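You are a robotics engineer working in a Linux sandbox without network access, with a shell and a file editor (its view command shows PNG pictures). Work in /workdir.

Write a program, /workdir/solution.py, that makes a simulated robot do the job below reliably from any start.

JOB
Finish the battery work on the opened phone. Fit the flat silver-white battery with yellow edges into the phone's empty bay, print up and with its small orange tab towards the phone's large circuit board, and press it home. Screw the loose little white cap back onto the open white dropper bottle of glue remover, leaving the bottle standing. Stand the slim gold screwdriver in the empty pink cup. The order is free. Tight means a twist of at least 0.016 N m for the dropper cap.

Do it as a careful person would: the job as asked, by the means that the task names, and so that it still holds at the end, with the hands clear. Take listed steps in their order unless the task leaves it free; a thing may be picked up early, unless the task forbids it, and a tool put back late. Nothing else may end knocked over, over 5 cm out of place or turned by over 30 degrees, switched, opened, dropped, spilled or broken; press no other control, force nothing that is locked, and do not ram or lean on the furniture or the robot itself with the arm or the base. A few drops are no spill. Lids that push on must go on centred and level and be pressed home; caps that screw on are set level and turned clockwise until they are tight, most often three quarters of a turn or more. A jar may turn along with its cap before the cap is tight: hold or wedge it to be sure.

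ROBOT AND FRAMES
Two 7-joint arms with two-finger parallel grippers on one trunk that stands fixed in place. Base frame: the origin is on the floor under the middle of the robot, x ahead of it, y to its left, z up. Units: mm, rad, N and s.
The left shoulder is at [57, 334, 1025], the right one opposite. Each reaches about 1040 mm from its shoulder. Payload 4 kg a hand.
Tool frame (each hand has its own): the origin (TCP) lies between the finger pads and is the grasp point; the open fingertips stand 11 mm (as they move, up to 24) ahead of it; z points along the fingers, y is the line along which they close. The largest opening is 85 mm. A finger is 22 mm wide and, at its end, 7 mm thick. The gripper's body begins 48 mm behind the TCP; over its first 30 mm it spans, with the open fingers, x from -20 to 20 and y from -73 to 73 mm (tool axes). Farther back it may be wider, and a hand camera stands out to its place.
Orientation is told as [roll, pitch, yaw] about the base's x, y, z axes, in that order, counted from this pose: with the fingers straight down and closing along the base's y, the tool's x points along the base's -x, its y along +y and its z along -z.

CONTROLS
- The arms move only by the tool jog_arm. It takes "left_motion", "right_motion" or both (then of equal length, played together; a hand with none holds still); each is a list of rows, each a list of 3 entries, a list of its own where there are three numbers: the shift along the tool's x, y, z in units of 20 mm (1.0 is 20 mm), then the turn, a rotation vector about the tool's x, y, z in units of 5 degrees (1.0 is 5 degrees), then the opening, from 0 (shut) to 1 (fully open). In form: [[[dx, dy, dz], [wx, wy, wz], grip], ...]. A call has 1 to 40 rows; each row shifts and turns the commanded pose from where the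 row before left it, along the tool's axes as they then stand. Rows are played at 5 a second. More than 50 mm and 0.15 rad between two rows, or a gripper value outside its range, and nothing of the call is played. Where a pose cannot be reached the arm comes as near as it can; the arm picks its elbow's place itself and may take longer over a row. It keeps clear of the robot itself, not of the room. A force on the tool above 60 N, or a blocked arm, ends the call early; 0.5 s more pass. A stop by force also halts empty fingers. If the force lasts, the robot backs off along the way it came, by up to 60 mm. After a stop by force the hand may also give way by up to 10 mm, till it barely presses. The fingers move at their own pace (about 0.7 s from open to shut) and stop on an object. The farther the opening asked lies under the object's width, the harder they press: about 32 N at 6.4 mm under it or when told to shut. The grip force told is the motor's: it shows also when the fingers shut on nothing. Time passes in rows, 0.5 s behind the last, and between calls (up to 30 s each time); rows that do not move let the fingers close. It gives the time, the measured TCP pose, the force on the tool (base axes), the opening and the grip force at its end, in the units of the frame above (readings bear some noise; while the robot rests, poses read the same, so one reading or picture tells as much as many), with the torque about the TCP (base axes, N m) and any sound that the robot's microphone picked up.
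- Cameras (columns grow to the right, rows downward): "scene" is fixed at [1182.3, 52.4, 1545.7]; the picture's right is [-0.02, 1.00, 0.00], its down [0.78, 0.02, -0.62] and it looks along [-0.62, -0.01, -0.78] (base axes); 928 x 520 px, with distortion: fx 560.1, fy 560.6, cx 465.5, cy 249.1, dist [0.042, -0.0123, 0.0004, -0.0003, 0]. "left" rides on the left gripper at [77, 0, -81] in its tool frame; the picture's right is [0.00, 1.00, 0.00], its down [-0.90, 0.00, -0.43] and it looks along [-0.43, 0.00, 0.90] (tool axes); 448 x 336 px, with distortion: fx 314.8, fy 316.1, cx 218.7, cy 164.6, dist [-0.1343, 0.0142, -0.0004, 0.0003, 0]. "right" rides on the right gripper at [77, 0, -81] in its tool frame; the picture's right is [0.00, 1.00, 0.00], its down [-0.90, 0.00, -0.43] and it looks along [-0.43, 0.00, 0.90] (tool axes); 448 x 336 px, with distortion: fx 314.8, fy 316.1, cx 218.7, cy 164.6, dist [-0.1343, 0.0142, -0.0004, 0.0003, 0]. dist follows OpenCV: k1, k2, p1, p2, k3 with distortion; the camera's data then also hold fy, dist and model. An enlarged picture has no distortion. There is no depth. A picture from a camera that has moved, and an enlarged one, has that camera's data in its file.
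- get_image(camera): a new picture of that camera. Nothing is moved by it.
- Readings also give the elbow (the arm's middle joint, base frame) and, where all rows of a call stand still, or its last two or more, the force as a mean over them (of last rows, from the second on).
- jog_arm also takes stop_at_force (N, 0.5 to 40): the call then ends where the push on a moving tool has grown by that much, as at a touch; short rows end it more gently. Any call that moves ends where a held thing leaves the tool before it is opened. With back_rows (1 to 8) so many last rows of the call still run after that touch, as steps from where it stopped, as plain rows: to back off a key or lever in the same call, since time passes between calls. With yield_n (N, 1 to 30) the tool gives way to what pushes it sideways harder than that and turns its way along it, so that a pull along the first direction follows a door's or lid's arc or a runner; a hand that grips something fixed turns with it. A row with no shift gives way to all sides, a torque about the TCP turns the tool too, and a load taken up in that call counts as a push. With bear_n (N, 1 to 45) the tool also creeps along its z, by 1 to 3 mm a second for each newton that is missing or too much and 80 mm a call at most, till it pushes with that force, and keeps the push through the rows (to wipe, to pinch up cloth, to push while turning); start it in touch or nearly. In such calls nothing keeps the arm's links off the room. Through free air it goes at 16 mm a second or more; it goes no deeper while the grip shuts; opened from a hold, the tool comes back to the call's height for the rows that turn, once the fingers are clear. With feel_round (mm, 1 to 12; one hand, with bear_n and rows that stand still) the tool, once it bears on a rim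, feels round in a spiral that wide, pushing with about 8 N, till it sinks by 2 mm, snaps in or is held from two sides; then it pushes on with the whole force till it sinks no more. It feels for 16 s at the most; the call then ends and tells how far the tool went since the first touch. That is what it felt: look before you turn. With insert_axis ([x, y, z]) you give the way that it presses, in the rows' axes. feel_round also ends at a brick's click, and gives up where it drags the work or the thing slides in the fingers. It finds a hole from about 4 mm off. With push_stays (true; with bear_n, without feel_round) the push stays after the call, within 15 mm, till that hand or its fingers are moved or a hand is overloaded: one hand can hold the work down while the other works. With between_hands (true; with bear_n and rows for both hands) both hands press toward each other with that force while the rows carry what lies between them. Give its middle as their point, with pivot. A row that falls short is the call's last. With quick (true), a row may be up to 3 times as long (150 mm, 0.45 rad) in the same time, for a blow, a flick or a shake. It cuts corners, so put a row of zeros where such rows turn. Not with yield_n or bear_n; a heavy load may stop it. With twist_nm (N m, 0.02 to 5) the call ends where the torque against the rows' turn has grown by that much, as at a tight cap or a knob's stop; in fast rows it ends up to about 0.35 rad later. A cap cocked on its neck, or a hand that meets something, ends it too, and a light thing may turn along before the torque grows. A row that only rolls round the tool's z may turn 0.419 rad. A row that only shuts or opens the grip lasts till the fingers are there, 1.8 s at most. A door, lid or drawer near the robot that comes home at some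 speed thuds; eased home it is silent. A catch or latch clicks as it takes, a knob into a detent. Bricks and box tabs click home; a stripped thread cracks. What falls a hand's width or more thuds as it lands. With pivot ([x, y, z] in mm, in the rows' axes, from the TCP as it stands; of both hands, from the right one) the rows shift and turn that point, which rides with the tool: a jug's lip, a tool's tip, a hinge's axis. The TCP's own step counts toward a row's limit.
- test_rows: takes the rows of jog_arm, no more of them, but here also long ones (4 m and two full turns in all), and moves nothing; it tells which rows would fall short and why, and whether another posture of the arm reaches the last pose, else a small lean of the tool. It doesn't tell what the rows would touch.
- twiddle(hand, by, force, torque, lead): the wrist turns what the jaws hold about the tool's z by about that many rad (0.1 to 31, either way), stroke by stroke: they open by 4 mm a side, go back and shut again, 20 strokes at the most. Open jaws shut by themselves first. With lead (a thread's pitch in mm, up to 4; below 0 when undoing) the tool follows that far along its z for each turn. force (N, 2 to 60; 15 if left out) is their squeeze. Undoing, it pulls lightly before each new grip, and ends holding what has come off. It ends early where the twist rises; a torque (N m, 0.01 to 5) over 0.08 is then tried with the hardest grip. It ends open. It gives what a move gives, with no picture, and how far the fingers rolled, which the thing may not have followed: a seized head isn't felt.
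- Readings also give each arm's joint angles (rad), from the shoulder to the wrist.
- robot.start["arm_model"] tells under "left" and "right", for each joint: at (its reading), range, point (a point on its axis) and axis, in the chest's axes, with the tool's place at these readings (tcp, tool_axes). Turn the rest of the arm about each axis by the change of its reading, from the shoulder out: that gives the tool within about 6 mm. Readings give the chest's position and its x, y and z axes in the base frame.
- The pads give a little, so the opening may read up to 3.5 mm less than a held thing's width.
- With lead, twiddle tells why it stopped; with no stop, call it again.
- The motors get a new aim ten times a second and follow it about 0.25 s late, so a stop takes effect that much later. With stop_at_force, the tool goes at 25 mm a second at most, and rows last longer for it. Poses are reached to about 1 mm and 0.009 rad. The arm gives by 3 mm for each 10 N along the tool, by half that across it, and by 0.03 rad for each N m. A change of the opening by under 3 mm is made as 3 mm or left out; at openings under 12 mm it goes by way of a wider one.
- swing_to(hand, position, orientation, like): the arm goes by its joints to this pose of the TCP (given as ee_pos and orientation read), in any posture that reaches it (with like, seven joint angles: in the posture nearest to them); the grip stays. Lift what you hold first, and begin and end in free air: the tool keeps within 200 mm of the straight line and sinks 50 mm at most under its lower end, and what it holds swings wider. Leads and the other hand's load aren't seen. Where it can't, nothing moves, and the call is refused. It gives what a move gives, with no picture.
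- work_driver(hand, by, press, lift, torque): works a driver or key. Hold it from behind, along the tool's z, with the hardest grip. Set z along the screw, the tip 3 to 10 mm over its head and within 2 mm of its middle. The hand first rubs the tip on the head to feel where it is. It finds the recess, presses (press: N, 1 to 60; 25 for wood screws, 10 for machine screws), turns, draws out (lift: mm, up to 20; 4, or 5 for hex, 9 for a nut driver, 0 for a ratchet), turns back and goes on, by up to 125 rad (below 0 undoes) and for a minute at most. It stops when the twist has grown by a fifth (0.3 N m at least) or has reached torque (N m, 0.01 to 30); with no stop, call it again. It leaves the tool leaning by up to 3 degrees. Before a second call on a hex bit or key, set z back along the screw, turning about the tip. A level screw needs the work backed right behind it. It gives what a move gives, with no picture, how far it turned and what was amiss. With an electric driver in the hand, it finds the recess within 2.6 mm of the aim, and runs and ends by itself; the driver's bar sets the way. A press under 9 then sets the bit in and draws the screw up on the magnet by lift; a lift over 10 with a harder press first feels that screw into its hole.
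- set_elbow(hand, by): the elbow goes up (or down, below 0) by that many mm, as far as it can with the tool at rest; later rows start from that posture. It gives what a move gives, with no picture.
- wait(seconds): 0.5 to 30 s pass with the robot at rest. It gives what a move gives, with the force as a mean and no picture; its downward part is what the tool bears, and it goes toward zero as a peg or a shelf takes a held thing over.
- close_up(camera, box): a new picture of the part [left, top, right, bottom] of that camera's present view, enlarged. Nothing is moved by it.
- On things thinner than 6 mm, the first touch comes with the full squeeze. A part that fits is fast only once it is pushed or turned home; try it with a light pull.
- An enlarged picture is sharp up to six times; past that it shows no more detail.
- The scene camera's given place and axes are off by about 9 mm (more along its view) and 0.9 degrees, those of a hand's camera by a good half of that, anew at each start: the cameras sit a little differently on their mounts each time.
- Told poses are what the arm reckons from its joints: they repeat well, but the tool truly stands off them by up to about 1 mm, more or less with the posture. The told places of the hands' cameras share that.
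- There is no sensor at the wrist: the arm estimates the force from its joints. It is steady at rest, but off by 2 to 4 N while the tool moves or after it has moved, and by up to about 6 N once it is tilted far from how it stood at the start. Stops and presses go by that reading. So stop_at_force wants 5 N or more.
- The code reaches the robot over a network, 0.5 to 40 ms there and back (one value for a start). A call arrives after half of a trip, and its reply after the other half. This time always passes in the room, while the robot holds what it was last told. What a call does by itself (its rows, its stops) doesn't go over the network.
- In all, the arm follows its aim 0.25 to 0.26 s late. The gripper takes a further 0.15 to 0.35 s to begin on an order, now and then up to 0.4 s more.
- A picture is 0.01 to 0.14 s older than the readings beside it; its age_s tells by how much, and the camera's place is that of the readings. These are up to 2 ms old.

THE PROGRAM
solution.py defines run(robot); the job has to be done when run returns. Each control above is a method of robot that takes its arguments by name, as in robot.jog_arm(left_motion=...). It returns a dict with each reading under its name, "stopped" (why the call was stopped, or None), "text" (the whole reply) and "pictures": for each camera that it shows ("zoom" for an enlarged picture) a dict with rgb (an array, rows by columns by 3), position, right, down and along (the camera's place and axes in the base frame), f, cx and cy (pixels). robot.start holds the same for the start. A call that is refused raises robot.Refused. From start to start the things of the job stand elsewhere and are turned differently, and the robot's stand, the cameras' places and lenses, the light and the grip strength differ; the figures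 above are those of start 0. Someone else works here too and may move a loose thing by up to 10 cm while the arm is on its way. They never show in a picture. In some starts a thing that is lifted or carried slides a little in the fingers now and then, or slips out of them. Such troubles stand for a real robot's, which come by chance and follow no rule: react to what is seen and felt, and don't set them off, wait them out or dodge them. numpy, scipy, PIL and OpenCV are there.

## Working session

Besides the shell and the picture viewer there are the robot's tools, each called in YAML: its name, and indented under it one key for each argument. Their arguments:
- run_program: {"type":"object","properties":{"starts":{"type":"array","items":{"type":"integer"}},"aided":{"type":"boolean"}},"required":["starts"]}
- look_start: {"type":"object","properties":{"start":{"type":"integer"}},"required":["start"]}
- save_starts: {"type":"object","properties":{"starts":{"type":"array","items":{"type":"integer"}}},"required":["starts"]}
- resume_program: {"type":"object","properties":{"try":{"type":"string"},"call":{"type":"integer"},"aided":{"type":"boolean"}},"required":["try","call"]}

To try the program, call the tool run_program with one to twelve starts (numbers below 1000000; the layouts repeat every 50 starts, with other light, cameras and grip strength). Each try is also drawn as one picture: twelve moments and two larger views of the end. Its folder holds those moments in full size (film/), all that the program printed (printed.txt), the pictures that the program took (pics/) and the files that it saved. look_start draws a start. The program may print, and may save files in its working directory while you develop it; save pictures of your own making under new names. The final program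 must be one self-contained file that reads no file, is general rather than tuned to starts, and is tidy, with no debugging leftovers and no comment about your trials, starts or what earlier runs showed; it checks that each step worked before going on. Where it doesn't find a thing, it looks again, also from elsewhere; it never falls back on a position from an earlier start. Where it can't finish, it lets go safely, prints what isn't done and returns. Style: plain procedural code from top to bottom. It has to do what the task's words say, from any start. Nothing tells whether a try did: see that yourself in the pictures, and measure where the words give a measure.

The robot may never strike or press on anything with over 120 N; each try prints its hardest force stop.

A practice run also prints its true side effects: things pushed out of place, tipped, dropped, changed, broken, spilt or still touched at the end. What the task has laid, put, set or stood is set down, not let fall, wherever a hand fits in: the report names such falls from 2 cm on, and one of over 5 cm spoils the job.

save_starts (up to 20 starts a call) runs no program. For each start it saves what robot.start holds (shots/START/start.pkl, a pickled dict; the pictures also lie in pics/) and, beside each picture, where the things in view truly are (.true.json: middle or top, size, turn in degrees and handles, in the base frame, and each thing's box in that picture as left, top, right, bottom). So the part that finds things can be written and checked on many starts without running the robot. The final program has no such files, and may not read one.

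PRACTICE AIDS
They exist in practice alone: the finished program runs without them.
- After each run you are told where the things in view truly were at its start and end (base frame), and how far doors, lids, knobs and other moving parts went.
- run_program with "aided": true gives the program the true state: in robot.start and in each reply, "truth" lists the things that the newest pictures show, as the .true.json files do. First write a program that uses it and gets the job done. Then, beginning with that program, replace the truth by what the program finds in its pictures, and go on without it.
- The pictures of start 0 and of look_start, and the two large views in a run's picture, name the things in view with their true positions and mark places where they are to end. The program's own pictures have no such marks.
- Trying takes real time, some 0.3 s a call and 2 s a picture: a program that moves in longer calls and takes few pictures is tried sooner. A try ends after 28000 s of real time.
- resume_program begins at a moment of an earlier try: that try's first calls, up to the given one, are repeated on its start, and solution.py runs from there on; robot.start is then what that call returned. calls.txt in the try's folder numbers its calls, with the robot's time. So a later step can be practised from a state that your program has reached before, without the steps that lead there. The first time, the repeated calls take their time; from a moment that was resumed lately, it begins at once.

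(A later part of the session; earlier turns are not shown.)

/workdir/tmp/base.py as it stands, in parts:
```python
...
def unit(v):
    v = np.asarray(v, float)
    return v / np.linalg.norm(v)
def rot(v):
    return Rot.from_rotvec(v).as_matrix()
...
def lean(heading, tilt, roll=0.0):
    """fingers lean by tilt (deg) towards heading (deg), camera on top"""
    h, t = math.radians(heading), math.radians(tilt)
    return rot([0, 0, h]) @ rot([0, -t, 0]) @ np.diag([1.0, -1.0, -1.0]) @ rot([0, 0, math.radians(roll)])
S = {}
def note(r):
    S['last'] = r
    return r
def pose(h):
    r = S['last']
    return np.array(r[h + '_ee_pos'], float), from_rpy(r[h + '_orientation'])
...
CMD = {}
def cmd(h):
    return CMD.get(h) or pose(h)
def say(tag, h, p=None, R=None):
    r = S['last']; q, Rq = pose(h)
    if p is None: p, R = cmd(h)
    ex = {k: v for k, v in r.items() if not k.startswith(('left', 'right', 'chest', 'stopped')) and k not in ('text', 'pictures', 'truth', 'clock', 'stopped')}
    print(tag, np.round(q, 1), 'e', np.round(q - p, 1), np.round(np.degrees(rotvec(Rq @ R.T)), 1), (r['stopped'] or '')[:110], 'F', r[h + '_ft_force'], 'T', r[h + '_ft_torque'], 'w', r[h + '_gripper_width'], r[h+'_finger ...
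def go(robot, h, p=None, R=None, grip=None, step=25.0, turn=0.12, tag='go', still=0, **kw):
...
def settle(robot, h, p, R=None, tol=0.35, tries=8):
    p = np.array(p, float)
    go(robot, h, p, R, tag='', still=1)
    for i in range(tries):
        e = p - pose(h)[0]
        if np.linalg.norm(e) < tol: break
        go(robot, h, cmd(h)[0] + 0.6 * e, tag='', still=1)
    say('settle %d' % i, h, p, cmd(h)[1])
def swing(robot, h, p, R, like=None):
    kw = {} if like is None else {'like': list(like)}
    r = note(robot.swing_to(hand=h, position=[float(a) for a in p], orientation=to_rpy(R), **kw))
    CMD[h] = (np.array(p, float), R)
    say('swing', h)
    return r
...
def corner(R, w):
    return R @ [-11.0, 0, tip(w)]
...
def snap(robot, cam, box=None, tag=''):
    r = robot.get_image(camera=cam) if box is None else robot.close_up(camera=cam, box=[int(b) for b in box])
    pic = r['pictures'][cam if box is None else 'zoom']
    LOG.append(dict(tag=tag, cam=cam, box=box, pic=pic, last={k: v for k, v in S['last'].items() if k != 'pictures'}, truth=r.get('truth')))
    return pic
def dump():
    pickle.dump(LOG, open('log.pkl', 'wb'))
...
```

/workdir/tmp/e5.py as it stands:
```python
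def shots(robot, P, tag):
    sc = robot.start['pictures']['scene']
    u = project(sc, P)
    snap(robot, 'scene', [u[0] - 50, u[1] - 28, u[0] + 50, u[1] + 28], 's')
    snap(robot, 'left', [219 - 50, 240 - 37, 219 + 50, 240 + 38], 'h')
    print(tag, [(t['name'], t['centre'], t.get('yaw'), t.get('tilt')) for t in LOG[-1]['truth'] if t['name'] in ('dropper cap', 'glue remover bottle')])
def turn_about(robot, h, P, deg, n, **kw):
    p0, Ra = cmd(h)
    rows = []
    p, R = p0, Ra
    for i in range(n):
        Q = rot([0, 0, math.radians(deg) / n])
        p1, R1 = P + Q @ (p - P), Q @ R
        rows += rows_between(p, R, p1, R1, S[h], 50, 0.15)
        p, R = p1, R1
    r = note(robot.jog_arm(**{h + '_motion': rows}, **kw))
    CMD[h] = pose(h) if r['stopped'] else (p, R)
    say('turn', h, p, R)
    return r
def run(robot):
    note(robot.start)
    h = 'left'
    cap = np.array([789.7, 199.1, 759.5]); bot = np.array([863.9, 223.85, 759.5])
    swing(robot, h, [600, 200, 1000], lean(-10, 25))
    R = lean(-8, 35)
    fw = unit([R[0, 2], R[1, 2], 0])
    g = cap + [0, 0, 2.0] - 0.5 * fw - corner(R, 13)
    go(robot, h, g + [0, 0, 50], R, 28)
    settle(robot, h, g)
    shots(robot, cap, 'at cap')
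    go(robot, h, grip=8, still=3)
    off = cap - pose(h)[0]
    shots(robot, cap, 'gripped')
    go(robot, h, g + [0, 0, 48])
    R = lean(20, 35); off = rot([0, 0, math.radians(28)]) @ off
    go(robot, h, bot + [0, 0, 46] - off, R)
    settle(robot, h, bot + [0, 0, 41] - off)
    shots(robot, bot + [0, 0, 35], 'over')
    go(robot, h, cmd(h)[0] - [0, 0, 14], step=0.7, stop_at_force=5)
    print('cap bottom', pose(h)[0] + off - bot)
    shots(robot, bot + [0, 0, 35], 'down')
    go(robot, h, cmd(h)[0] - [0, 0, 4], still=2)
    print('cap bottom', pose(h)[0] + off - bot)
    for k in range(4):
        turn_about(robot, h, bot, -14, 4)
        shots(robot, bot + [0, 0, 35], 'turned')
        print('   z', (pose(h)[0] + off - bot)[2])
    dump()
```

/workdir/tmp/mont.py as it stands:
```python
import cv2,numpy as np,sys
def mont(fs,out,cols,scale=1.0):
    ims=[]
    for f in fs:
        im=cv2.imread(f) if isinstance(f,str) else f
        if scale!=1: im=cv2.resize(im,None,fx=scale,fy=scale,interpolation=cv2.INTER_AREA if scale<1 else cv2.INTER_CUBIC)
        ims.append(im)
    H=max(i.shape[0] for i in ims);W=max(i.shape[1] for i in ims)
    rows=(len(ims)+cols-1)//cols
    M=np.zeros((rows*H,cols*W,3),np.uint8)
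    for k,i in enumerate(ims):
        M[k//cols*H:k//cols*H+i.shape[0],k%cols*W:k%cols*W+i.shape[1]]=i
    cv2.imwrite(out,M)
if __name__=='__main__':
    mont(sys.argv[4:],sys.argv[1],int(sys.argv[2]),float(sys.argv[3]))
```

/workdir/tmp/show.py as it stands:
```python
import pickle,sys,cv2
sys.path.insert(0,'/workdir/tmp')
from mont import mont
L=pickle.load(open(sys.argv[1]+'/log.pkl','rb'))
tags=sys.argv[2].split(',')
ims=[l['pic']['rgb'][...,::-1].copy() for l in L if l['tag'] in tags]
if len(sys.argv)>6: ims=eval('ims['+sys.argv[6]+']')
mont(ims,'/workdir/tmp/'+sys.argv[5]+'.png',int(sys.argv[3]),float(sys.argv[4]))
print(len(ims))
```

View /workdir/tmp/m1.png

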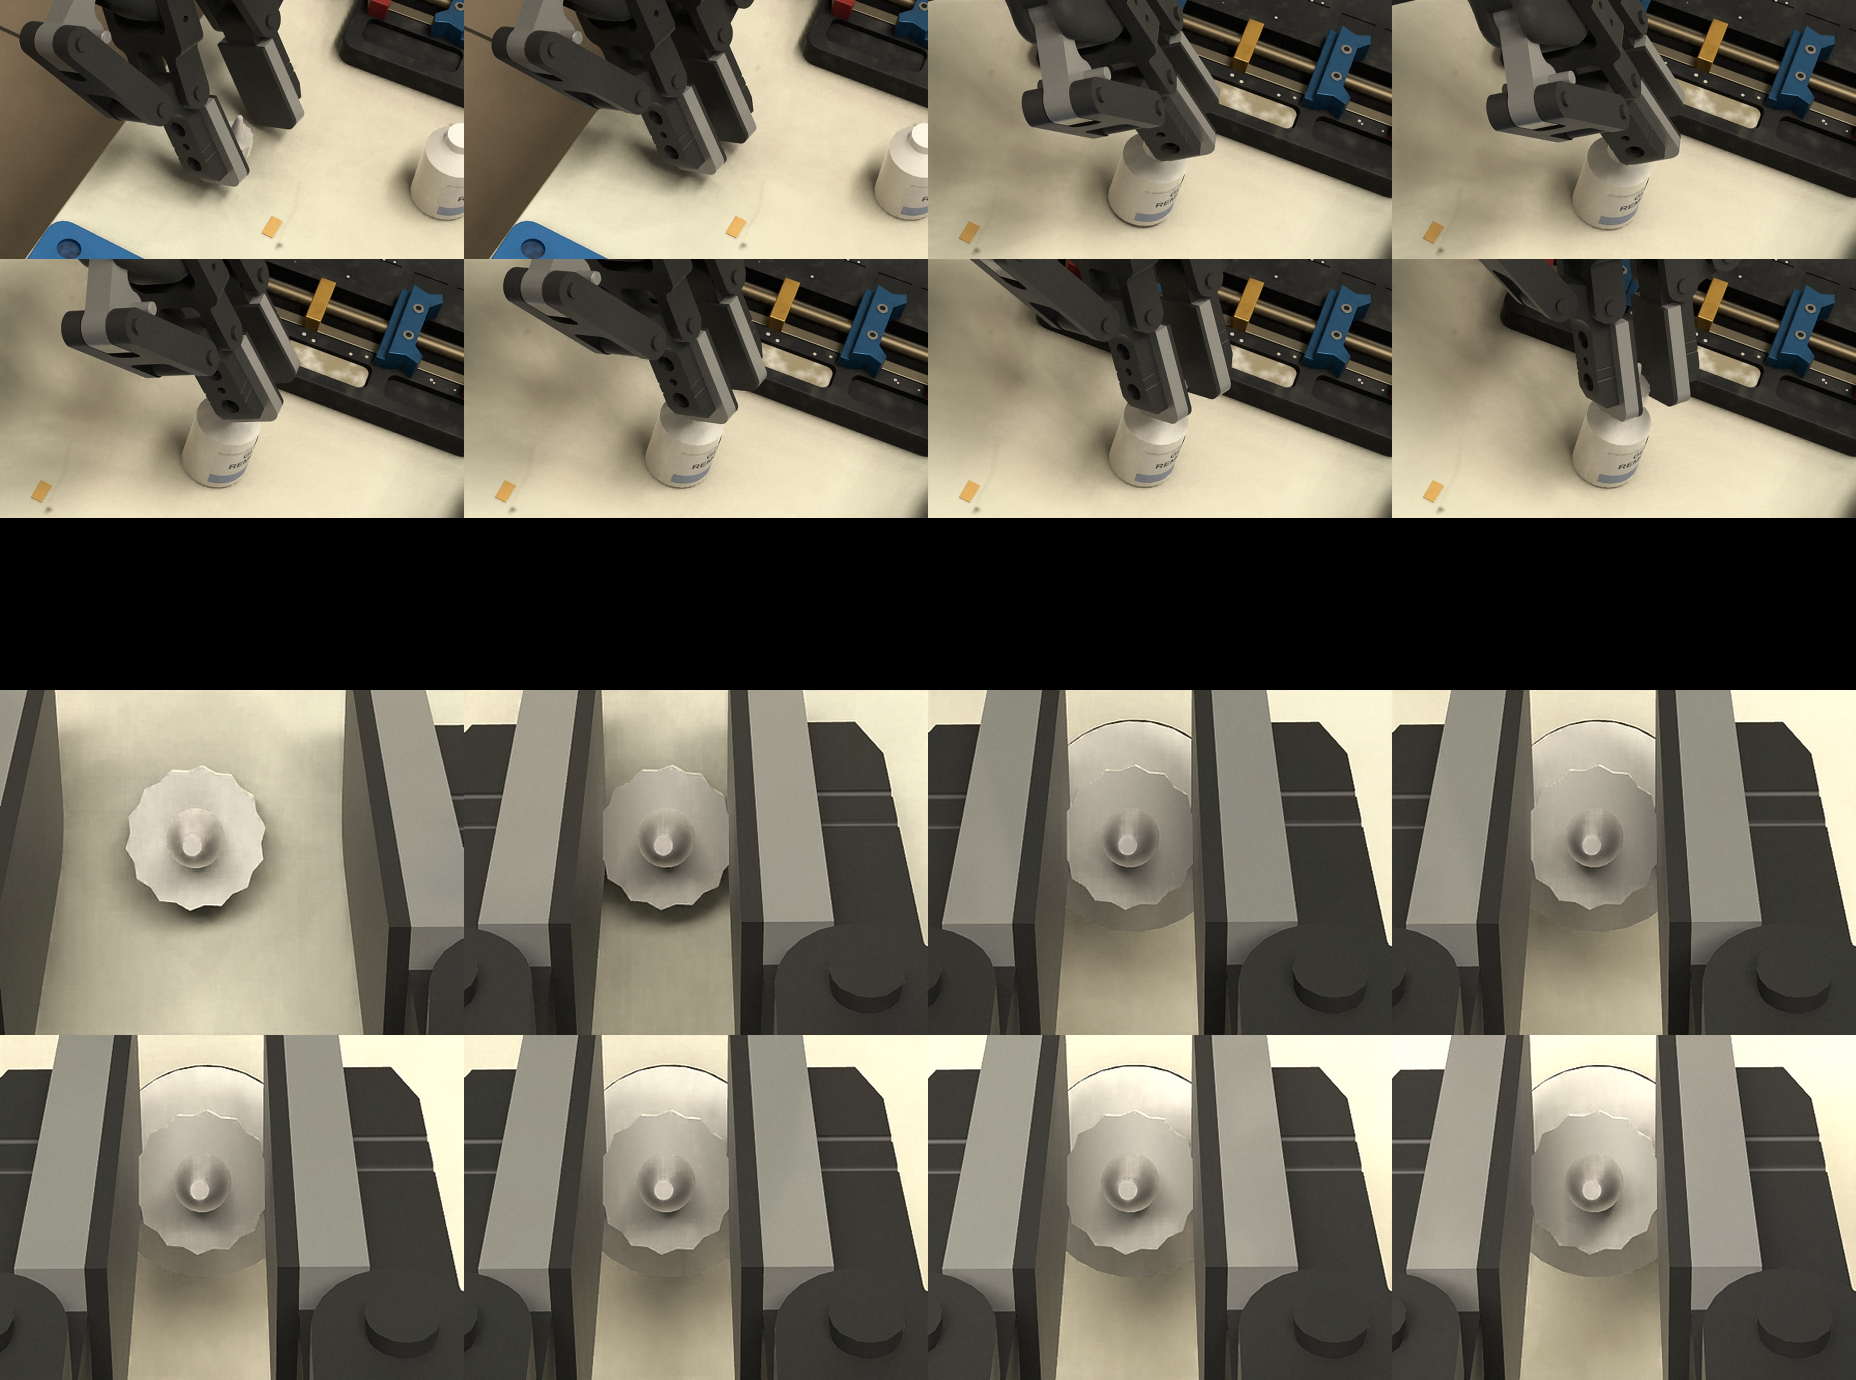

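```bash
cd /workdir; python3 - <<'E'
s=open('tmp/e5.py').read()
a=s.index('def run(robot)')
open('tmp/capl.py','w').write(s[:a].replace("    say('turn', h, p, R)\n","")+'''
def tr(tag=''):
    r = S['last']; h = 'left'
    T = [(t['centre'], t.get('yaw'), t.get('tilt')) for t in r['truth'] if t['name'] in ('dropper cap', 'glue remover bottle') and t['centre'][0] < 990]
    ex = {k: v for k, v in r.items() if not k.startswith(('left', 'right', 'chest', 'stopped')) and k not in ('text', 'pictures', 'truth', 'clock', 'stopped')}
    print(tag, T, 'z', pose(h)[0][2], 'F', r[h + '_ft_force'], 'T', r[h + '_ft_torque'], r['stopped'] or '', ex or '')
''')
E
cat > tmp/e6.py <<'E'
def run(robot):
    note(robot.start)
    h = 'left'
    cap = np.array([789.7, 199.1, 759.5]); bot = np.array([863.9, 223.85, 759.5])
    swing(robot, h, [600, 200, 1000], lean(-10, 25))
    R = lean(-8, 35)
    fw = unit([R[0, 2], R[1, 2], 0])
    g = cap + [0, 0, 2.0] - 0.5 * fw - corner(R, 13)
    go(robot, h, g + [0, 0, 50], R, 28, tag='')
    settle(robot, h, g)
    go(robot, h, grip=8, still=3, tag='')
    off = cap - pose(h)[0]
    go(robot, h, g + [0, 0, 52], tag='')
    R = lean(22, 35); off = rot([0, 0, math.radians(30)]) @ off
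    go(robot, h, bot + [0, 0, 52] - off, R, tag='')
    settle(robot, h, bot + [0, 0, 47] - off)
    snap(robot, 'left')
    go(robot, h, cmd(h)[0] - [0, 0, 14], step=0.7, stop_at_force=5)
    print('cap bottom', pose(h)[0] + off - bot)
    z = pose(h)[0][2]
    for s in range(9):
        go(robot, h, [*cmd(h)[0][:2], z - 4], still=1, tag=''); tr('pressed')
        for k in range(2):
            turn_about(robot, h, bot, -30, 6); tr('  turned %d' % (s * 60 + k * 30 + 30))
        z = pose(h)[0][2]
        go(robot, h, [*cmd(h)[0][:2], z], still=1, tag='')
        go(robot, h, grip=24, still=2, tag='')
        turn_about(robot, h, bot, 60, 8); tr('back')
        if s in (4, 8): shots(robot, bot + [0, 0, 35], 'back')
        if s < 8: go(robot, h, grip=8, still=3, tag='')
    go(robot, h, cmd(h)[0] + [0, 0, 60], tag='')
    shots(robot, bot + [0, 0, 35], 'end')
    dump()
E
cat tmp/base.py tmp/capl.py tmp/e6.py > solution.py
```

```text
(no output)
```

run_program:
  starts: [1]
  aided: true

```text
start 1: the program ran to its end; ended at 120 s after 78 calls; force stops 0; side effects: none; picture: runs/008_start1/film.png
truly, at the start (base frame, mm): opened phone middle [851.0, -37.0, 772.0], turned -99.0 degrees; glue remover bottle middle [864.0, 225.0, 779.0], turned 62.0 degrees; precision screwdriver middle [775.0, -153.0, 767.0], turned 0.0 degrees; cup top [825.0, -160.0, 767.0], turned -90.0 degrees; temperature down key middle [793.0, -273.0, 868.0], slid to -0.0 (shut 0.0, open 2.0); temperature up key middle [783.0, -295.0, 868.0], slid to -0.0 (shut 0.0, open 2.0); air flow dial middle [783.0, -282.0, 834.0], turned to 120.0 degrees (shut 0.0, open 240.0); hot air handpiece middle [780.0, -389.0, 854.0], turned -108.0 degrees; pen cup middle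 [825.0, -160.0, 793.0], turned -90.0 degrees; charging port board middle [782.0, -26.0, 768.0], turned -99.0 degrees; glue wad middle [831.0, -194.0, 763.0], turned -91.0 degrees; near clamp screw middle [786.0, 293.0, 772.0], turned to -0.0 degrees (shut -3240.0, open 3240.0); hot air station middle [838.0, -351.0, 843.0], turned -114.0 degrees; volume key middle [858.0, -100.0, 764.0], turned -90.0 degrees; dropper cap middle [790.0, 200.0, 770.0], turned -90.0 degrees; earthing lead middle [744.0, -350.0, 701.0]
truly, at the end (base frame, mm): opened phone middle [851.0, -37.0, 772.0], turned -99.0 degrees; glue remover bottle middle [868.0, 223.0, 779.0], turned -128.0 degrees; precision screwdriver middle [775.0, -153.0, 767.0], turned 0.0 degrees; cup top [825.0, -160.0, 767.0], turned -90.0 degrees; dropper cap middle [868.0, 223.0, 809.0], turned 121.0 degrees; near holder jaw middle [834.0, 299.0, 776.0], slid to 0.0 (shut -18.0, open 18.0); wire offcut middle [931.0, 208.0, 761.0], turned -90.0 degrees; far holder jaw middle [903.0, 308.0, 776.0], slid to 0.0 (shut -18.0, open 18.0); foam scrap middle [897.0, 148.0, 761.0], turned -90.0 degrees; board holder middle [868.0, 315.0, 770.0], turned -83.0 degrees; near clamp screw middle [786.0, 293.0, 772.0], turned to -0.0 degrees (shut -3240.0, open 3240.0); dropper cap middle [995.0, 163.0, 811.0], turned -90.0 degrees; far clamp screw middle [952.0, 315.0, 772.0], turned to 0.0 degrees (shut -3240.0, open 3240.0); flux bottle middle [995.0, 163.0, 780.0], turned -90.0 degrees; phone battery middle [817.0, 85.0, 765.0], turned -90.0 degrees; pry tool middle [998.0, 96.0, 820.0], turned -84.0 degrees
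truly, parts that move: temperature down key slides from 0 (shut) to 2 (open) mm: -0 at the start, -0 to -0 on the way, -0 at the end; temperature up key slides from 0 (shut) to 2 (open) mm: -0 at the start, -0 to -0 on the way, -0 at the end; air flow dial turns from 0 (shut) to 240 (open) degrees: 120 at the start, 120 to 120 on the way, 120 at the end; near clamp screw turns from -3240 (shut) to 3240 (open) degrees: -0 at the start, -0 to -0 on the way, -0 at the end; near holder jaw slides from -18 (shut) to 18 (open) mm: 0 at the start, 0 to 0 on the way, 0 at the end; far holder jaw slides from -18 (shut) to 18 (open) mm: 0 at the start, 0 to 0 on the way, 0 at the end; far clamp screw turns from -3240 (shut) to 3240 (open) degrees: 0 at the start, 0 to 0 on the way, 0 at the end
ropper cap', [995.0, 163.0, 811.0], -90.0, 0)]
pressed [([868.0, 223.0, 779.0], 52.0, 0), ([868.0, 223.0, 809.0], 1.0, 1)] z 821.9 F [-1.8, 2.4, 2.5] T [-0.18, -0.24, -0.02]  
  turned 330 [([868.0, 223.0, 779.0], 51.0, 0), ([868.0, 223.0, 809.0], -29.0, 1)] z 821.7 F [0.5, -1.0, 4.2] T [0.21, -0.06, 0.04]  
  turned 360 [([868.0, 223.0, 779.0], 44.0, 0), ([868.0, 223.0, 809.0], -59.0, 1)] z 821.5 F [-0.8, -0.4, 1.6] T [0.0, -0.19, -0.05]  
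back [([867.0, 223.0, 779.0], 44.0, 0), ([867.0, 223.0, 809.0], -59.0, 0)] z 820.8 F [-1.3, 1.5, -1.7] T [-0.13, -0.35, -0.14]  
pressed [([867.0, 223.0, 779.0], 44.0, 0), ([867.0, 223.0, 809.0], -59.0, 0)] z 819.5 F [-2.2, 1.8, 1.6] T [-0.15, -0.37, -0.17]  
  turned 390 [([868.0, 222.0, 779.0], 19.0, 0), ([868.0, 223.0, 809.0], -89.0, 0)] z 819.5 F [-0.5, 0.0, 1.0] T [0.08, -0.23, -0.02]  
  turned 420 [([867.0, 223.0, 779.0], -10.0, 0), ([867.0, 223.0, 809.0], -119.0, 0)] z 819.4 F [-1.5, -0.7, 1.7] T [0.15, -0.24, 0.13]  
back [([867.0, 223.0, 779.0], -10.0, 0), ([867.0, 223.0, 809.0], -119.0, 0)] z 817.8 F [0.2, 1.2, -1.7] T [-0.08, -0.3, 0.1]  
pressed [([868.0, 223.0, 779.0], -10.0, 0), ([868.0, 222.0, 809.0], -119.0, 0)] z 817.9 F [-1.1, 0.8, 2.5] T [-0.01, -0.28, 0.1]  
  turned 450 [([869.0, 222.0, 779.0], -39.0, 0), ([868.0, 222.0, 809.0], -149.0, 1)] z 817.8 F [-0.7, 0.4, 1.2] T [0.03, -0.46, 0.1]  
  turned 480 [([868.0, 222.0, 779.0], -69.0, 0), ([868.0, 222.0, 809.0], -179.0, 1)] z 817.7 F [0.8, -1.0, 2.7] T [0.06, 0.14, -0.01]  
back [([868.0, 223.0, 779.0], -69.0, 0), ([868.0, 223.0, 809.0], -179.0, 0)] z 816.0 F [0.2, 0.5, -0.9] T [-0.13, -0.1, -0.03]  
pressed [([868.0, 222.0, 779.0], -69.0, 0), ([868.0, 222.0, 809.0], -179.0, 0)] z 817.7 F [-1.8, 1.8, 4.7] T [-0.18, -0.17, -0.09]  
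  turned 510 [([869.0, 221.0, 779.0], -98.0, 0), ([869.0, 221.0, 809.0], 151.0, 0)] z 817.5 F [-1.1, 0.4, 5.1] T [0.02, -0.2, 0.04]  
  turned 540 [([869.0, 222.0, 779.0], -128.0, 0), ([869.0, 222.0, 809.0], 121.0, 0)] z 817.5 F [-0.1, -2.6, 4.0] T [0.21, -0.18, -0.04]  
back [([868.0, 223.0, 779.0], -128.0, 0), ([868.0, 223.0, 809.0], 121.0, 0)] z 816.2 F [-1.1, 1.3, -0.8] T [-0.13, -0.32, -0.18]  
back [('glue remover bottle', [868.0, 223.0, 779.0], -128.0, 0), ('dropper cap', [868.0, 223.0, 809.0], 121.0, 0), ('dropper cap', [995.0, 163.0, 811.0], -90.0, 0)]
end [('glue remover bottle', [868.0, 223.0, 779.0], -128.0, 0), ('dropper cap', [868.0, 223.0, 809.0], 121.0, 0), ('dropper cap', [995.0, 163.0, 811.0], -90.0, 0)]
```

```bash
cd /workdir; cat runs/008*/printed.txt | cut -c1-230 | head -32; python3 tmp/show.py runs/008_start1 s 4 0.5 m1;  python3 tmp/show.py runs/008_start1 h 4 1.035 m2; python3 tmp/mont.py tmp/m1.png 1 1 tmp/m1.png tmp/m2.png
```

```text
swing [599.7 200.2 999.9] e [-0.3  0.2 -0.1] [-0.2 -0.2 -0.2]  F [-0.1, 0.2, -1.4] T [-0.02, -0.14, -0.08] w 85.2 0.1 q6 0.674 t 7.9 
settle 0 [784.5 200.  788. ] e [0.3 0.1 0.1] [-0.1 -0.1  0.1]  F [0.3, 1.4, -1.1] T [-0.13, -0.01, -0.01] w 28.0 0.0 q6 0.15 t 11.6 
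settle 0 [859.1 222.  834.7] e [ 0.1  0.1 -0.2] [ 0.1  0.2 -0.3]  F [-0.1, 0.3, 0.4] T [-0.04, -0.06, 0.01] w 13.2 22.9 q6 0.686 t 17.1 
go [859.5 221.7 828.2] e [ 0.5 -0.2  7.3] [ 0.1  0.2 -0.3] stopped in row 15 (left hand): the force on the tool changed by as much as was asked; the commanded pose now l F [-1.0, 1.2, 2.5] T [-0.16, -0.01, -0.1] w 13.2 22.9 q6 0.6
cap bottom [ 0.5033321  -0.24282032 40.3       ]
pressed [([865.0, 224.0, 779.0], 62.0, 0), ([865.0, 223.0, 811.0], -60.0, 0)] z 828.1 F [-2.6, 1.5, 5.5] T [-0.15, -0.14, -0.12]  
  turned 30 [([865.0, 224.0, 779.0], 61.0, 0), ([865.0, 223.0, 811.0], -89.0, 0)] z 827.9 F [1.3, -0.5, 5.0] T [0.14, 0.12, -0.01]  
  turned 60 [([865.0, 223.0, 779.0], 61.0, 0), ([865.0, 223.0, 810.0], -119.0, 0)] z 827.9 F [-0.8, -0.1, 2.5] T [0.05, -0.2, -0.04]  
back [([864.0, 224.0, 779.0], 61.0, 0), ([864.0, 224.0, 810.0], -119.0, 0)] z 828.0 F [-0.2, 2.0, -0.8] T [-0.15, -0.11, -0.22]  
pressed [([865.0, 223.0, 779.0], 61.0, 0), ([865.0, 223.0, 810.0], -119.0, 0)] z 827.7 F [-1.9, 3.2, 3.3] T [-0.32, -0.25, -0.28]  
  turned 90 [([866.0, 224.0, 779.0], 59.0, 0), ([865.0, 224.0, 810.0], -150.0, 1)] z 827.6 F [0.6, 0.4, 3.1] T [0.04, -0.18, 0.03]  
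  turned 120 [([865.0, 224.0, 779.0], 58.0, 0), ([865.0, 224.0, 810.0], -179.0, 1)] z 827.2 F [0.4, -2.1, 2.2] T [0.29, -0.18, 0.15]  
back [([864.0, 223.0, 779.0], 58.0, 0), ([864.0, 223.0, 810.0], -179.0, 0)] z 827.2 F [0.5, 1.6, -0.3] T [-0.16, -0.13, 0.01]  
pressed [([865.0, 223.0, 779.0], 58.0, 0), ([865.0, 223.0, 810.0], -180.0, 0)] z 826.5 F [-1.9, 1.8, 3.2] T [-0.11, -0.29, -0.07]  
  turned 150 [([866.0, 224.0, 779.0], 58.0, 0), ([866.0, 224.0, 810.0], 151.0, 0)] z 826.2 F [-1.4, 0.1, 4.0] T [0.02, -0.07, -0.05]  
  turned 180 [([865.0, 224.0, 779.0], 57.0, 0), ([865.0, 224.0, 810.0], 120.0, 1)] z 826.1 F [0.3, 0.3, 2.5] T [0.05, -0.09, -0.14]  
back [([865.0, 224.0, 779.0], 57.0, 0), ([865.0, 224.0, 810.0], 120.0, 0)] z 825.5 F [0.4, 0.4, 0.1] T [-0.08, -0.1, -0.08]  
pressed [([866.0, 223.0, 779.0], 57.0, 0), ([866.0, 223.0, 810.0], 120.0, 1)] z 825.0 F [-1.5, 0.9, 4.1] T [-0.09, -0.21, -0.12]  
  turned 210 [([866.0, 224.0, 779.0], 57.0, 0), ([866.0, 224.0, 810.0], 91.0, 0)] z 824.9 F [1.5, 0.6, 2.0] T [-0.01, -0.14, -0.01]  
  turned 240 [([866.0, 224.0, 779.0], 56.0, 0), ([866.0, 224.0, 809.0], 61.0, 0)] z 825.0 F [-0.5, -0.8, 2.2] T [0.15, -0.05, -0.01]  
back [([865.0, 224.0, 779.0], 56.0, 0), ([865.0, 224.0, 809.0], 61.0, 0)] z 824.3 F [-0.7, 2.2, -1.2] T [-0.16, -0.35, -0.16]  
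pressed [([866.0, 223.0, 779.0], 56.0, 2), ([867.0, 223.0, 810.0], 61.0, 2)] z 824.0 F [-1.7, 3.0, 2.7] T [-0.19, -0.34, -0.21]  
  turned 270 [([867.0, 223.0, 779.0], 54.0, 1), ([867.0, 223.0, 809.0], 31.0, 1)] z 823.5 F [-0.4, 0.1, 4.3] T [0.16, -0.16, -0.01]  
  turned 300 [([867.0, 223.0, 779.0], 53.0, 0), ([867.0, 223.0, 809.0], 1.0, 1)] z 823.4 F [1.6, -0.3, 2.8] T [0.02, 0.12, -0.2]  
back [([867.0, 224.0, 779.0], 53.0, 0), ([867.0, 224.0, 809.0], 1.0, 0)] z 822.6 F [-0.6, 1.9, 0.0] T [-0.16, -0.14, -0.07]  
back [('glue remover bottle', [867.0, 224.0, 779.0], 53.0, 0), ('dropper cap', [867.0, 224.0, 809.0], 1.0, 0), ('dropper cap', [995.0, 163.0, 811.0], -90.0, 0)]
pressed [([868.0, 223.0, 779.0], 52.0, 0), ([868.0, 223.0, 809.0], 1.0, 1)] z 821.9 F [-1.8, 2.4, 2.5] T [-0.18, -0.24, -0.02]  
  turned 330 [([868.0, 223.0, 779.0], 51.0, 0), ([868.0, 223.0, 809.0], -29.0, 1)] z 821.7 F [0.5, -1.0, 4.2] T [0.21, -0.06, 0.04]  
  turned 360 [([868.0, 223.0, 779.0], 44.0, 0), ([868.0, 223.0, 809.0], -59.0, 1)] z 821.5 F [-0.8, -0.4, 1.6] T [0.0, -0.19, -0.05]  
back [([867.0, 223.0, 779.0], 44.0, 0), ([867.0, 223.0, 809.0], -59.0, 0)] z 820.8 F [-1.3, 1.5, -1.7] T [-0.13, -0.35, -0.14]  
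pressed [([867.0, 223.0, 779.0], 44.0, 0), ([867.0, 223.0, 809.0], -59.0, 0)] z 819.5 F [-2.2, 1.8, 1.6] T [-0.15, -0.37, -0.17]  
  turned 390 [([868.0, 222.0, 779.0], 19.0, 0), ([868.0, 223.0, 809.0], -89.0, 0)] z 819.5 F [-0.5, 0.0, 1.0] T [0.08, -0.23, -0.02]  
3
3
```

View /workdir/tmp/m1.png

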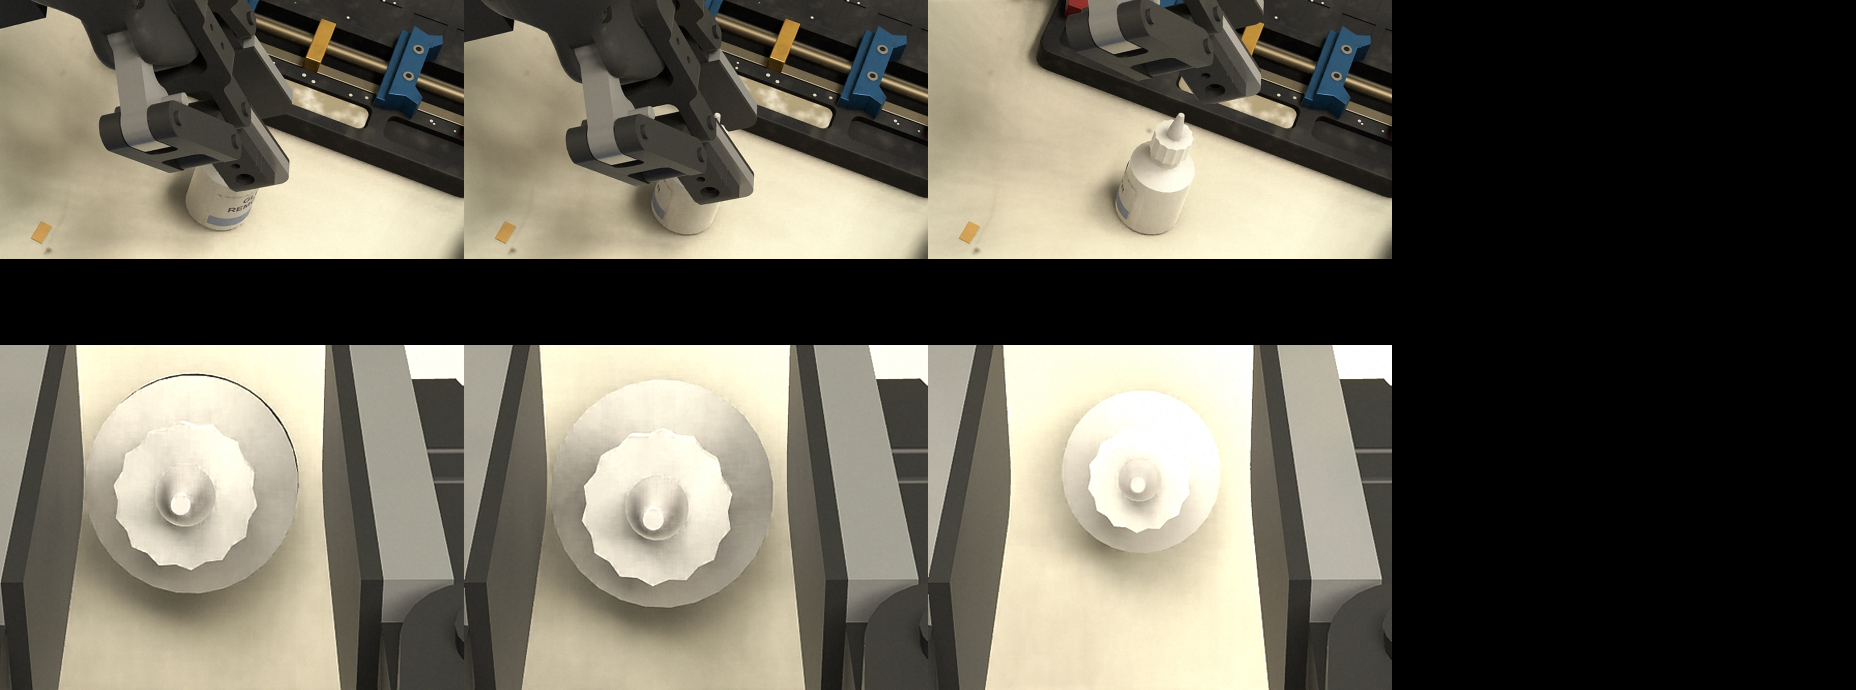

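```bash
cd /workdir; tail -8 runs/008_start1/calls.txt; cat > tmp/e7.py <<'E'
def run(robot):
    note(robot.wait(seconds=0.5))
    h = 'left'; S[h] = 24 / 85
    bot = np.array([867.7, 222.0, 759.5])
    def place(hd):
        R = lean(hd, 35); fw = unit([R[0, 2], R[1, 2], 0])
        return bot + [0, 0, 39.5] - 0.5 * fw - corner(R, 13), R
    snap(robot, 'left')
    for N in [4, 7, 10, 14, 20, 28, 40]:
        p, R = place(22)
        settle(robot, h, p, R)
        go(robot, h, grip=8, still=3, tag=''); tr('gripped')
        go(robot, h, cmd(h)[0] - [0, 0, N / 1.5], still=3, step=2, tag=''); tr('pressed %d' % N)
        for k in range(2):
            turn_about(robot, h, bot, -20, 6); tr('  turned')
        go(robot, h, cmd(h)[0] + [0, 0, N / 1.5], still=1, step=2, tag='')
        go(robot, h, grip=24, still=2, tag='')
        b = [t for t in S['last']['truth'] if t['name'] == 'glue remover bottle'][0]['centre']
        bot = np.array([b[0] - 0.2, b[1] - 1.0, 759.5])
        turn_about(robot, h, bot, 40, 8)
    go(robot, h, cmd(h)[0] + [0, 0, 60], tag='')
E
cat tmp/base.py tmp/capl.py tmp/e7.py > solution.py
```

```text
71 115.2 s jog_arm
72 116.8 s jog_arm
73 119.0 s jog_arm
74 119.1 s close_up
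75 119.2 s close_up
76 120.3 s jog_arm
77 120.3 s close_up
78 120.4 s close_up
```

resume_program:
  try: "008_start1"
  call: 73
  aided: true

```text
start 1: the program ran to its end; ended at 260 s after 96 calls; force stops 0; side effects: none; picture: runs/009_start1/film.png
truly, at the start (base frame, mm): opened phone middle [851.0, -37.0, 772.0], turned -99.0 degrees; glue remover bottle middle [864.0, 225.0, 779.0], turned 62.0 degrees; precision screwdriver middle [775.0, -153.0, 767.0], turned 0.0 degrees; cup top [825.0, -160.0, 767.0], turned -90.0 degrees; temperature down key middle [793.0, -273.0, 868.0], slid to -0.0 (shut 0.0, open 2.0); temperature up key middle [783.0, -295.0, 868.0], slid to -0.0 (shut 0.0, open 2.0); air flow dial middle [783.0, -282.0, 834.0], turned to 120.0 degrees (shut 0.0, open 240.0); hot air handpiece middle [780.0, -389.0, 854.0], turned -108.0 degrees; pen cup middle [825.0, -160.0, 793.0], turned -90.0 degrees; charging port board middle [782.0, -26.0, 768.0], turned -99.0 degrees; glue wad middle [831.0, -194.0, 763.0], turned -91.0 degrees; near clamp screw middle [786.0, 293.0, 772.0], turned to -0.0 degrees (shut -3240.0, open 3240.0); hot air station middle [838.0, -351.0, 843.0], turned -114.0 degrees; volume key middle [858.0, -100.0, 764.0], turned -90.0 degrees; dropper cap middle [790.0, 200.0, 770.0], turned -90.0 degrees; earthing lead middle [744.0, -350.0, 701.0]
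truly, at the end (base frame, mm): opened phone middle [851.0, -37.0, 772.0], turned -99.0 degrees; glue remover bottle middle [873.0, 220.0, 779.0], turned -40.0 degrees; precision screwdriver middle [775.0, -153.0, 767.0], turned 0.0 degrees; cup top [825.0, -160.0, 767.0], turned -90.0 degrees; dropper cap middle [873.0, 220.0, 809.0], turned -161.0 degrees; wire offcut middle [931.0, 208.0, 761.0], turned -90.0 degrees; near holder jaw middle [834.0, 299.0, 776.0], slid to 0.0 (shut -18.0, open 18.0); foam scrap middle [897.0, 148.0, 761.0], turned -90.0 degrees; far holder jaw middle [903.0, 308.0, 776.0], slid to 0.0 (shut -18.0, open 18.0); board holder middle [868.0, 315.0, 770.0], turned -83.0 degrees; dropper cap middle [995.0, 163.0, 811.0], turned -90.0 degrees; near clamp screw middle [786.0, 293.0, 772.0], turned to -0.0 degrees (shut -3240.0, open 3240.0); far clamp screw middle [952.0, 315.0, 772.0], turned to 0.0 degrees (shut -3240.0, open 3240.0); flux bottle middle [995.0, 163.0, 780.0], turned -90.0 degrees; pry tool middle [998.0, 96.0, 820.0], turned -84.0 degrees; double-sided tape roll middle [989.0, 106.0, 803.0], turned -114.0 degrees
truly, parts that move: temperature down key slides from 0 (shut) to 2 (open) mm: -0 at the start, -0 to -0 on the way, -0 at the end; temperature up key slides from 0 (shut) to 2 (open) mm: -0 at the start, -0 to -0 on the way, -0 at the end; air flow dial turns from 0 (shut) to 240 (open) degrees: 120 at the start, 120 to 120 on the way, 120 at the end; near clamp screw turns from -3240 (shut) to 3240 (open) degrees: -0 at the start, -0 to -0 on the way, -0 at the end; near holder jaw slides from -18 (shut) to 18 (open) mm: 0 at the start, 0 to 0 on the way, 0 at the end; far holder jaw slides from -18 (shut) to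 18 (open) mm: 0 at the start, 0 to 0 on the way, 0 at the end; far clamp screw turns from -3240 (shut) to 3240 (open) degrees: 0 at the start, 0 to 0 on the way, 0 at the end
 220.0, 779.0], 124.0, 1), ([871.0, 219.0, 809.0], 3.0, 1)] z 825.0 F [0.0, 1.9, -2.7] T [-0.15, -0.24, -0.17]  
pressed 14 [([872.0, 220.0, 779.0], 124.0, 1), ([872.0, 219.0, 809.0], 3.0, 1)] z 824.9 F [-2.1, 2.0, 6.4] T [-0.08, -0.26, -0.15]  
  turned [([875.0, 218.0, 779.0], 105.0, 0), ([874.0, 218.0, 809.0], -17.0, 1)] z 824.9 F [0.2, 1.0, 5.7] T [-0.14, -0.3, 0.0]  
  turned [([874.0, 218.0, 779.0], 85.0, 0), ([874.0, 217.0, 809.0], -37.0, 1)] z 824.6 F [0.7, -1.3, 3.4] T [0.12, -0.36, 0.13]  
settle 7 [865.6 216.3 825.2] e [-0.1  0.4 -0.2] [ 0.2 -0.1  0.2]  F [-0.4, 2.0, -2.2] T [-0.02, -0.26, -0.11] w 24.4 0.0 q6 0.689 t 197.9 
gripped [([871.0, 219.0, 779.0], 84.0, 1), ([872.0, 218.0, 809.0], -37.0, 1)] z 825.2 F [-0.5, 2.0, -2.2] T [-0.01, -0.27, -0.12]  
pressed 20 [([873.0, 219.0, 779.0], 84.0, 0), ([874.0, 218.0, 809.0], -37.0, 1)] z 824.8 F [-2.4, 3.8, 11.1] T [-0.13, -0.23, -0.11]  
  turned [([877.0, 218.0, 779.0], 65.0, 0), ([877.0, 218.0, 809.0], -57.0, 1)] z 824.7 F [0.6, 0.9, 9.4] T [-0.04, -0.4, 0.02]  
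  turned [([877.0, 217.0, 779.0], 45.0, 0), ([877.0, 217.0, 809.0], -77.0, 1)] z 824.5 F [-0.9, -0.6, 11.9] T [0.11, -0.14, 0.06]  
settle 7 [867.2 216.4 826.2] e [-0.5  0.5  0.8] [ 0.1 -0.2  0.1]  F [1.1, 0.8, -1.8] T [0.04, -0.1, -0.03] w 24.4 0.0 q6 0.686 t 220.2 
gripped [([873.0, 219.0, 779.0], 44.0, 1), ([873.0, 219.0, 809.0], -77.0, 1)] z 826.2 F [1.2, 0.8, -1.8] T [0.03, -0.09, -0.03]  
pressed 28 [([876.0, 218.0, 779.0], 43.0, 2), ([877.0, 218.0, 809.0], -79.0, 2)] z 826.0 F [-5.2, 2.7, 17.1] T [-0.01, -0.26, -0.11]  
  turned [([879.0, 219.0, 779.0], 24.0, 0), ([879.0, 218.0, 809.0], -99.0, 1)] z 825.2 F [-1.6, 1.6, 13.3] T [0.04, -0.52, 0.1]  
  turned [([880.0, 218.0, 779.0], 4.0, 0), ([880.0, 218.0, 809.0], -119.0, 1)] z 825.4 F [-0.6, -0.6, 14.4] T [0.07, -0.36, 0.11]  
settle 4 [868.6 216.2 825.5] e [-0.1  0.3  0.1] [0.2 0.1 0.5]  F [0.4, -0.9, -0.6] T [0.19, -0.17, 0.24] w 24.0 0.0 q6 0.707 t 240.4 
gripped [([875.0, 219.0, 779.0], 2.0, 1), ([875.0, 219.0, 809.0], -119.0, 1)] z 824.5 F [0.5, -0.4, -0.4] T [0.16, -0.15, 0.2]  
pressed 40 [([879.0, 218.0, 779.0], 1.0, 0), ([879.0, 218.0, 809.0], -120.0, 0)] z 821.2 F [-4.0, 1.5, 21.1] T [0.12, -0.14, 0.18]  
  turned [([882.0, 217.0, 779.0], -17.0, 0), ([882.0, 217.0, 809.0], -139.0, 0)] z 820.4 F [-2.4, -0.2, 19.3] T [0.13, -0.43, 0.15]  
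  turned [([882.0, 217.0, 779.0], -37.0, 0), ([882.0, 217.0, 809.0], -159.0, 0)] z 820.6 F [-0.7, -0.5, 17.9] T [-0.01, -0.32, 0.04]
```

```bash
cd /workdir; cat runs/009*/printed.txt | grep -v settle| cut -c1-230 | head -16
```

```text
gripped [([868.0, 222.0, 779.0], -128.0, 0), ([868.0, 222.0, 809.0], 122.0, 0)] z 825.0 F [-0.8, -0.2, -1.6] T [0.0, -0.43, -0.05]  
pressed 4 [([869.0, 222.0, 779.0], -128.0, 0), ([869.0, 222.0, 809.0], 122.0, 0)] z 825.0 F [-1.6, 0.0, 1.0] T [0.01, -0.44, -0.04]  
  turned [([868.0, 222.0, 779.0], -148.0, 0), ([868.0, 222.0, 809.0], 102.0, 0)] z 824.7 F [0.6, -0.1, 1.6] T [0.04, -0.21, 0.19]  
  turned [([868.0, 222.0, 779.0], -168.0, 0), ([868.0, 222.0, 809.0], 82.0, 0)] z 824.9 F [-0.6, 0.0, 2.5] T [0.14, -0.24, 0.14]  
gripped [([868.0, 222.0, 779.0], -168.0, 1), ([869.0, 221.0, 809.0], 82.0, 1)] z 825.5 F [0.3, 1.8, -2.4] T [0.04, -0.18, -0.04]  
pressed 7 [([869.0, 221.0, 779.0], -168.0, 0), ([869.0, 221.0, 809.0], 82.0, 1)] z 825.4 F [-0.7, 2.7, 2.7] T [0.04, -0.17, -0.05]  
  turned [([870.0, 220.0, 779.0], 173.0, 0), ([870.0, 220.0, 809.0], 62.0, 1)] z 825.3 F [-1.2, 1.1, 2.5] T [-0.08, -0.38, 0.0]  
  turned [([871.0, 220.0, 779.0], 154.0, 0), ([871.0, 220.0, 809.0], 42.0, 1)] z 825.3 F [0.2, 1.3, 2.8] T [0.0, -0.11, -0.11]  
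gripped [([869.0, 221.0, 779.0], 154.0, 0), ([869.0, 221.0, 809.0], 43.0, 0)] z 824.8 F [-0.4, 1.0, -0.3] T [-0.1, -0.21, -0.02]  
pressed 10 [([870.0, 220.0, 779.0], 154.0, 0), ([870.0, 220.0, 809.0], 43.0, 0)] z 824.8 F [-1.6, 2.5, 6.6] T [-0.15, -0.19, -0.09]  
  turned [([872.0, 220.0, 779.0], 143.0, 0), ([872.0, 220.0, 809.0], 23.0, 1)] z 824.9 F [1.8, -0.6, 4.5] T [0.04, -0.19, 0.02]  
  turned [([873.0, 220.0, 779.0], 125.0, 0), ([873.0, 220.0, 809.0], 3.0, 0)] z 824.8 F [-2.2, 0.1, 4.5] T [0.19, -0.42, 0.07]  
gripped [([871.0, 220.0, 779.0], 124.0, 1), ([871.0, 219.0, 809.0], 3.0, 1)] z 825.0 F [0.0, 1.9, -2.7] T [-0.15, -0.24, -0.17]  
pressed 14 [([872.0, 220.0, 779.0], 124.0, 1), ([872.0, 219.0, 809.0], 3.0, 1)] z 824.9 F [-2.1, 2.0, 6.4] T [-0.08, -0.26, -0.15]  
  turned [([875.0, 218.0, 779.0], 105.0, 0), ([874.0, 218.0, 809.0], -17.0, 1)] z 824.9 F [0.2, 1.0, 5.7] T [-0.14, -0.3, 0.0]  
  turned [([874.0, 218.0, 779.0], 85.0, 0), ([874.0, 217.0, 809.0], -37.0, 1)] z 824.6 F [0.7, -1.3, 3.4] T [0.12, -0.36, 0.13]  
```

```bash
cd /workdir; cat > tmp/e8.py <<'E'
def run(robot):
    note(robot.wait(seconds=0.5))
    h = 'left'; S[h] = 24 / 85
    bot = np.array([867.7, 222.0, 759.5])
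    def place(hd):
        R = lean(hd, 35); fw = unit([R[0, 2], R[1, 2], 0])
        return bot + [0, 0, 39.5] - 0.5 * fw - corner(R, 13), R
    snap(robot, 'left')
    p, R = place(22)
    settle(robot, h, p, R)
    for tw in [0.03, 0.06, 0.12]:
        turn_about(robot, h, bot, -5, 3)
        turn_about(robot, h, bot, -35, 14, twist_nm=tw); tr('free twist %.2f' % tw); print(S['last']['left_orientation'])
        go(robot, h, p, R, tag='', step=5, turn=0.05)
    go(robot, h, grip=8, still=3, tag=''); tr('gripped')
    turn_about(robot, h, bot, -5, 3)
    r = go(robot, h, still=12, bear_n=14, insert_axis=list(cmd(h)[1].T @ [0, 0, -1.0]), push_stays=True); tr('bear')
    print(r['text'][-500:])
    note(robot.wait(seconds=1)); tr('wait')
    for tw in [0.03, 0.06]:
        p0, R0_ = cmd(h)
        w = R0_.T @ [0, 0, -math.radians(2.5)]
        r = note(robot.jog_arm(left_motion=[[[0, 0, 0], list(np.degrees(w) / 5), S[h]]] * 8, pivot=list(R0_.T @ (bot + [0, 0, 43] - p)), bear_n=14, insert_axis=list(R0_.T @ [0, 0, -1.0]), push_stays=True, twist_nm=tw))
        CMD[h] = pose(h); tr('twist %.2f' % tw); print(S['last']['left_orientation'], pose(h)[0])
    for d in [(0, -1), (0, 1), (-1, 0), (1, 0)]:
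        R0_ = cmd(h)[1]
        r = note(robot.jog_arm(left_motion=[[list(R0_.T @ [d[0] / 20, d[1] / 20, 0]), [0, 0, 0], S[h]]] * 16 + [[[0, 0, 0], [0, 0, 0], S[h]]] * 2, bear_n=14, insert_axis=list(R0_.T @ [0, 0, -1.0]), push_stays=True))
        tr('slide %s' % (d,)); print(pose(h)[0])
    CMD[h] = pose(h)
    go(robot, h, cmd(h)[0] + [0, 0, 8], still=2, tag=''); tr('up'); print(pose(h)[0])
E
cat tmp/base.py tmp/capl.py tmp/e8.py > solution.py
```

```text
(no output)
```

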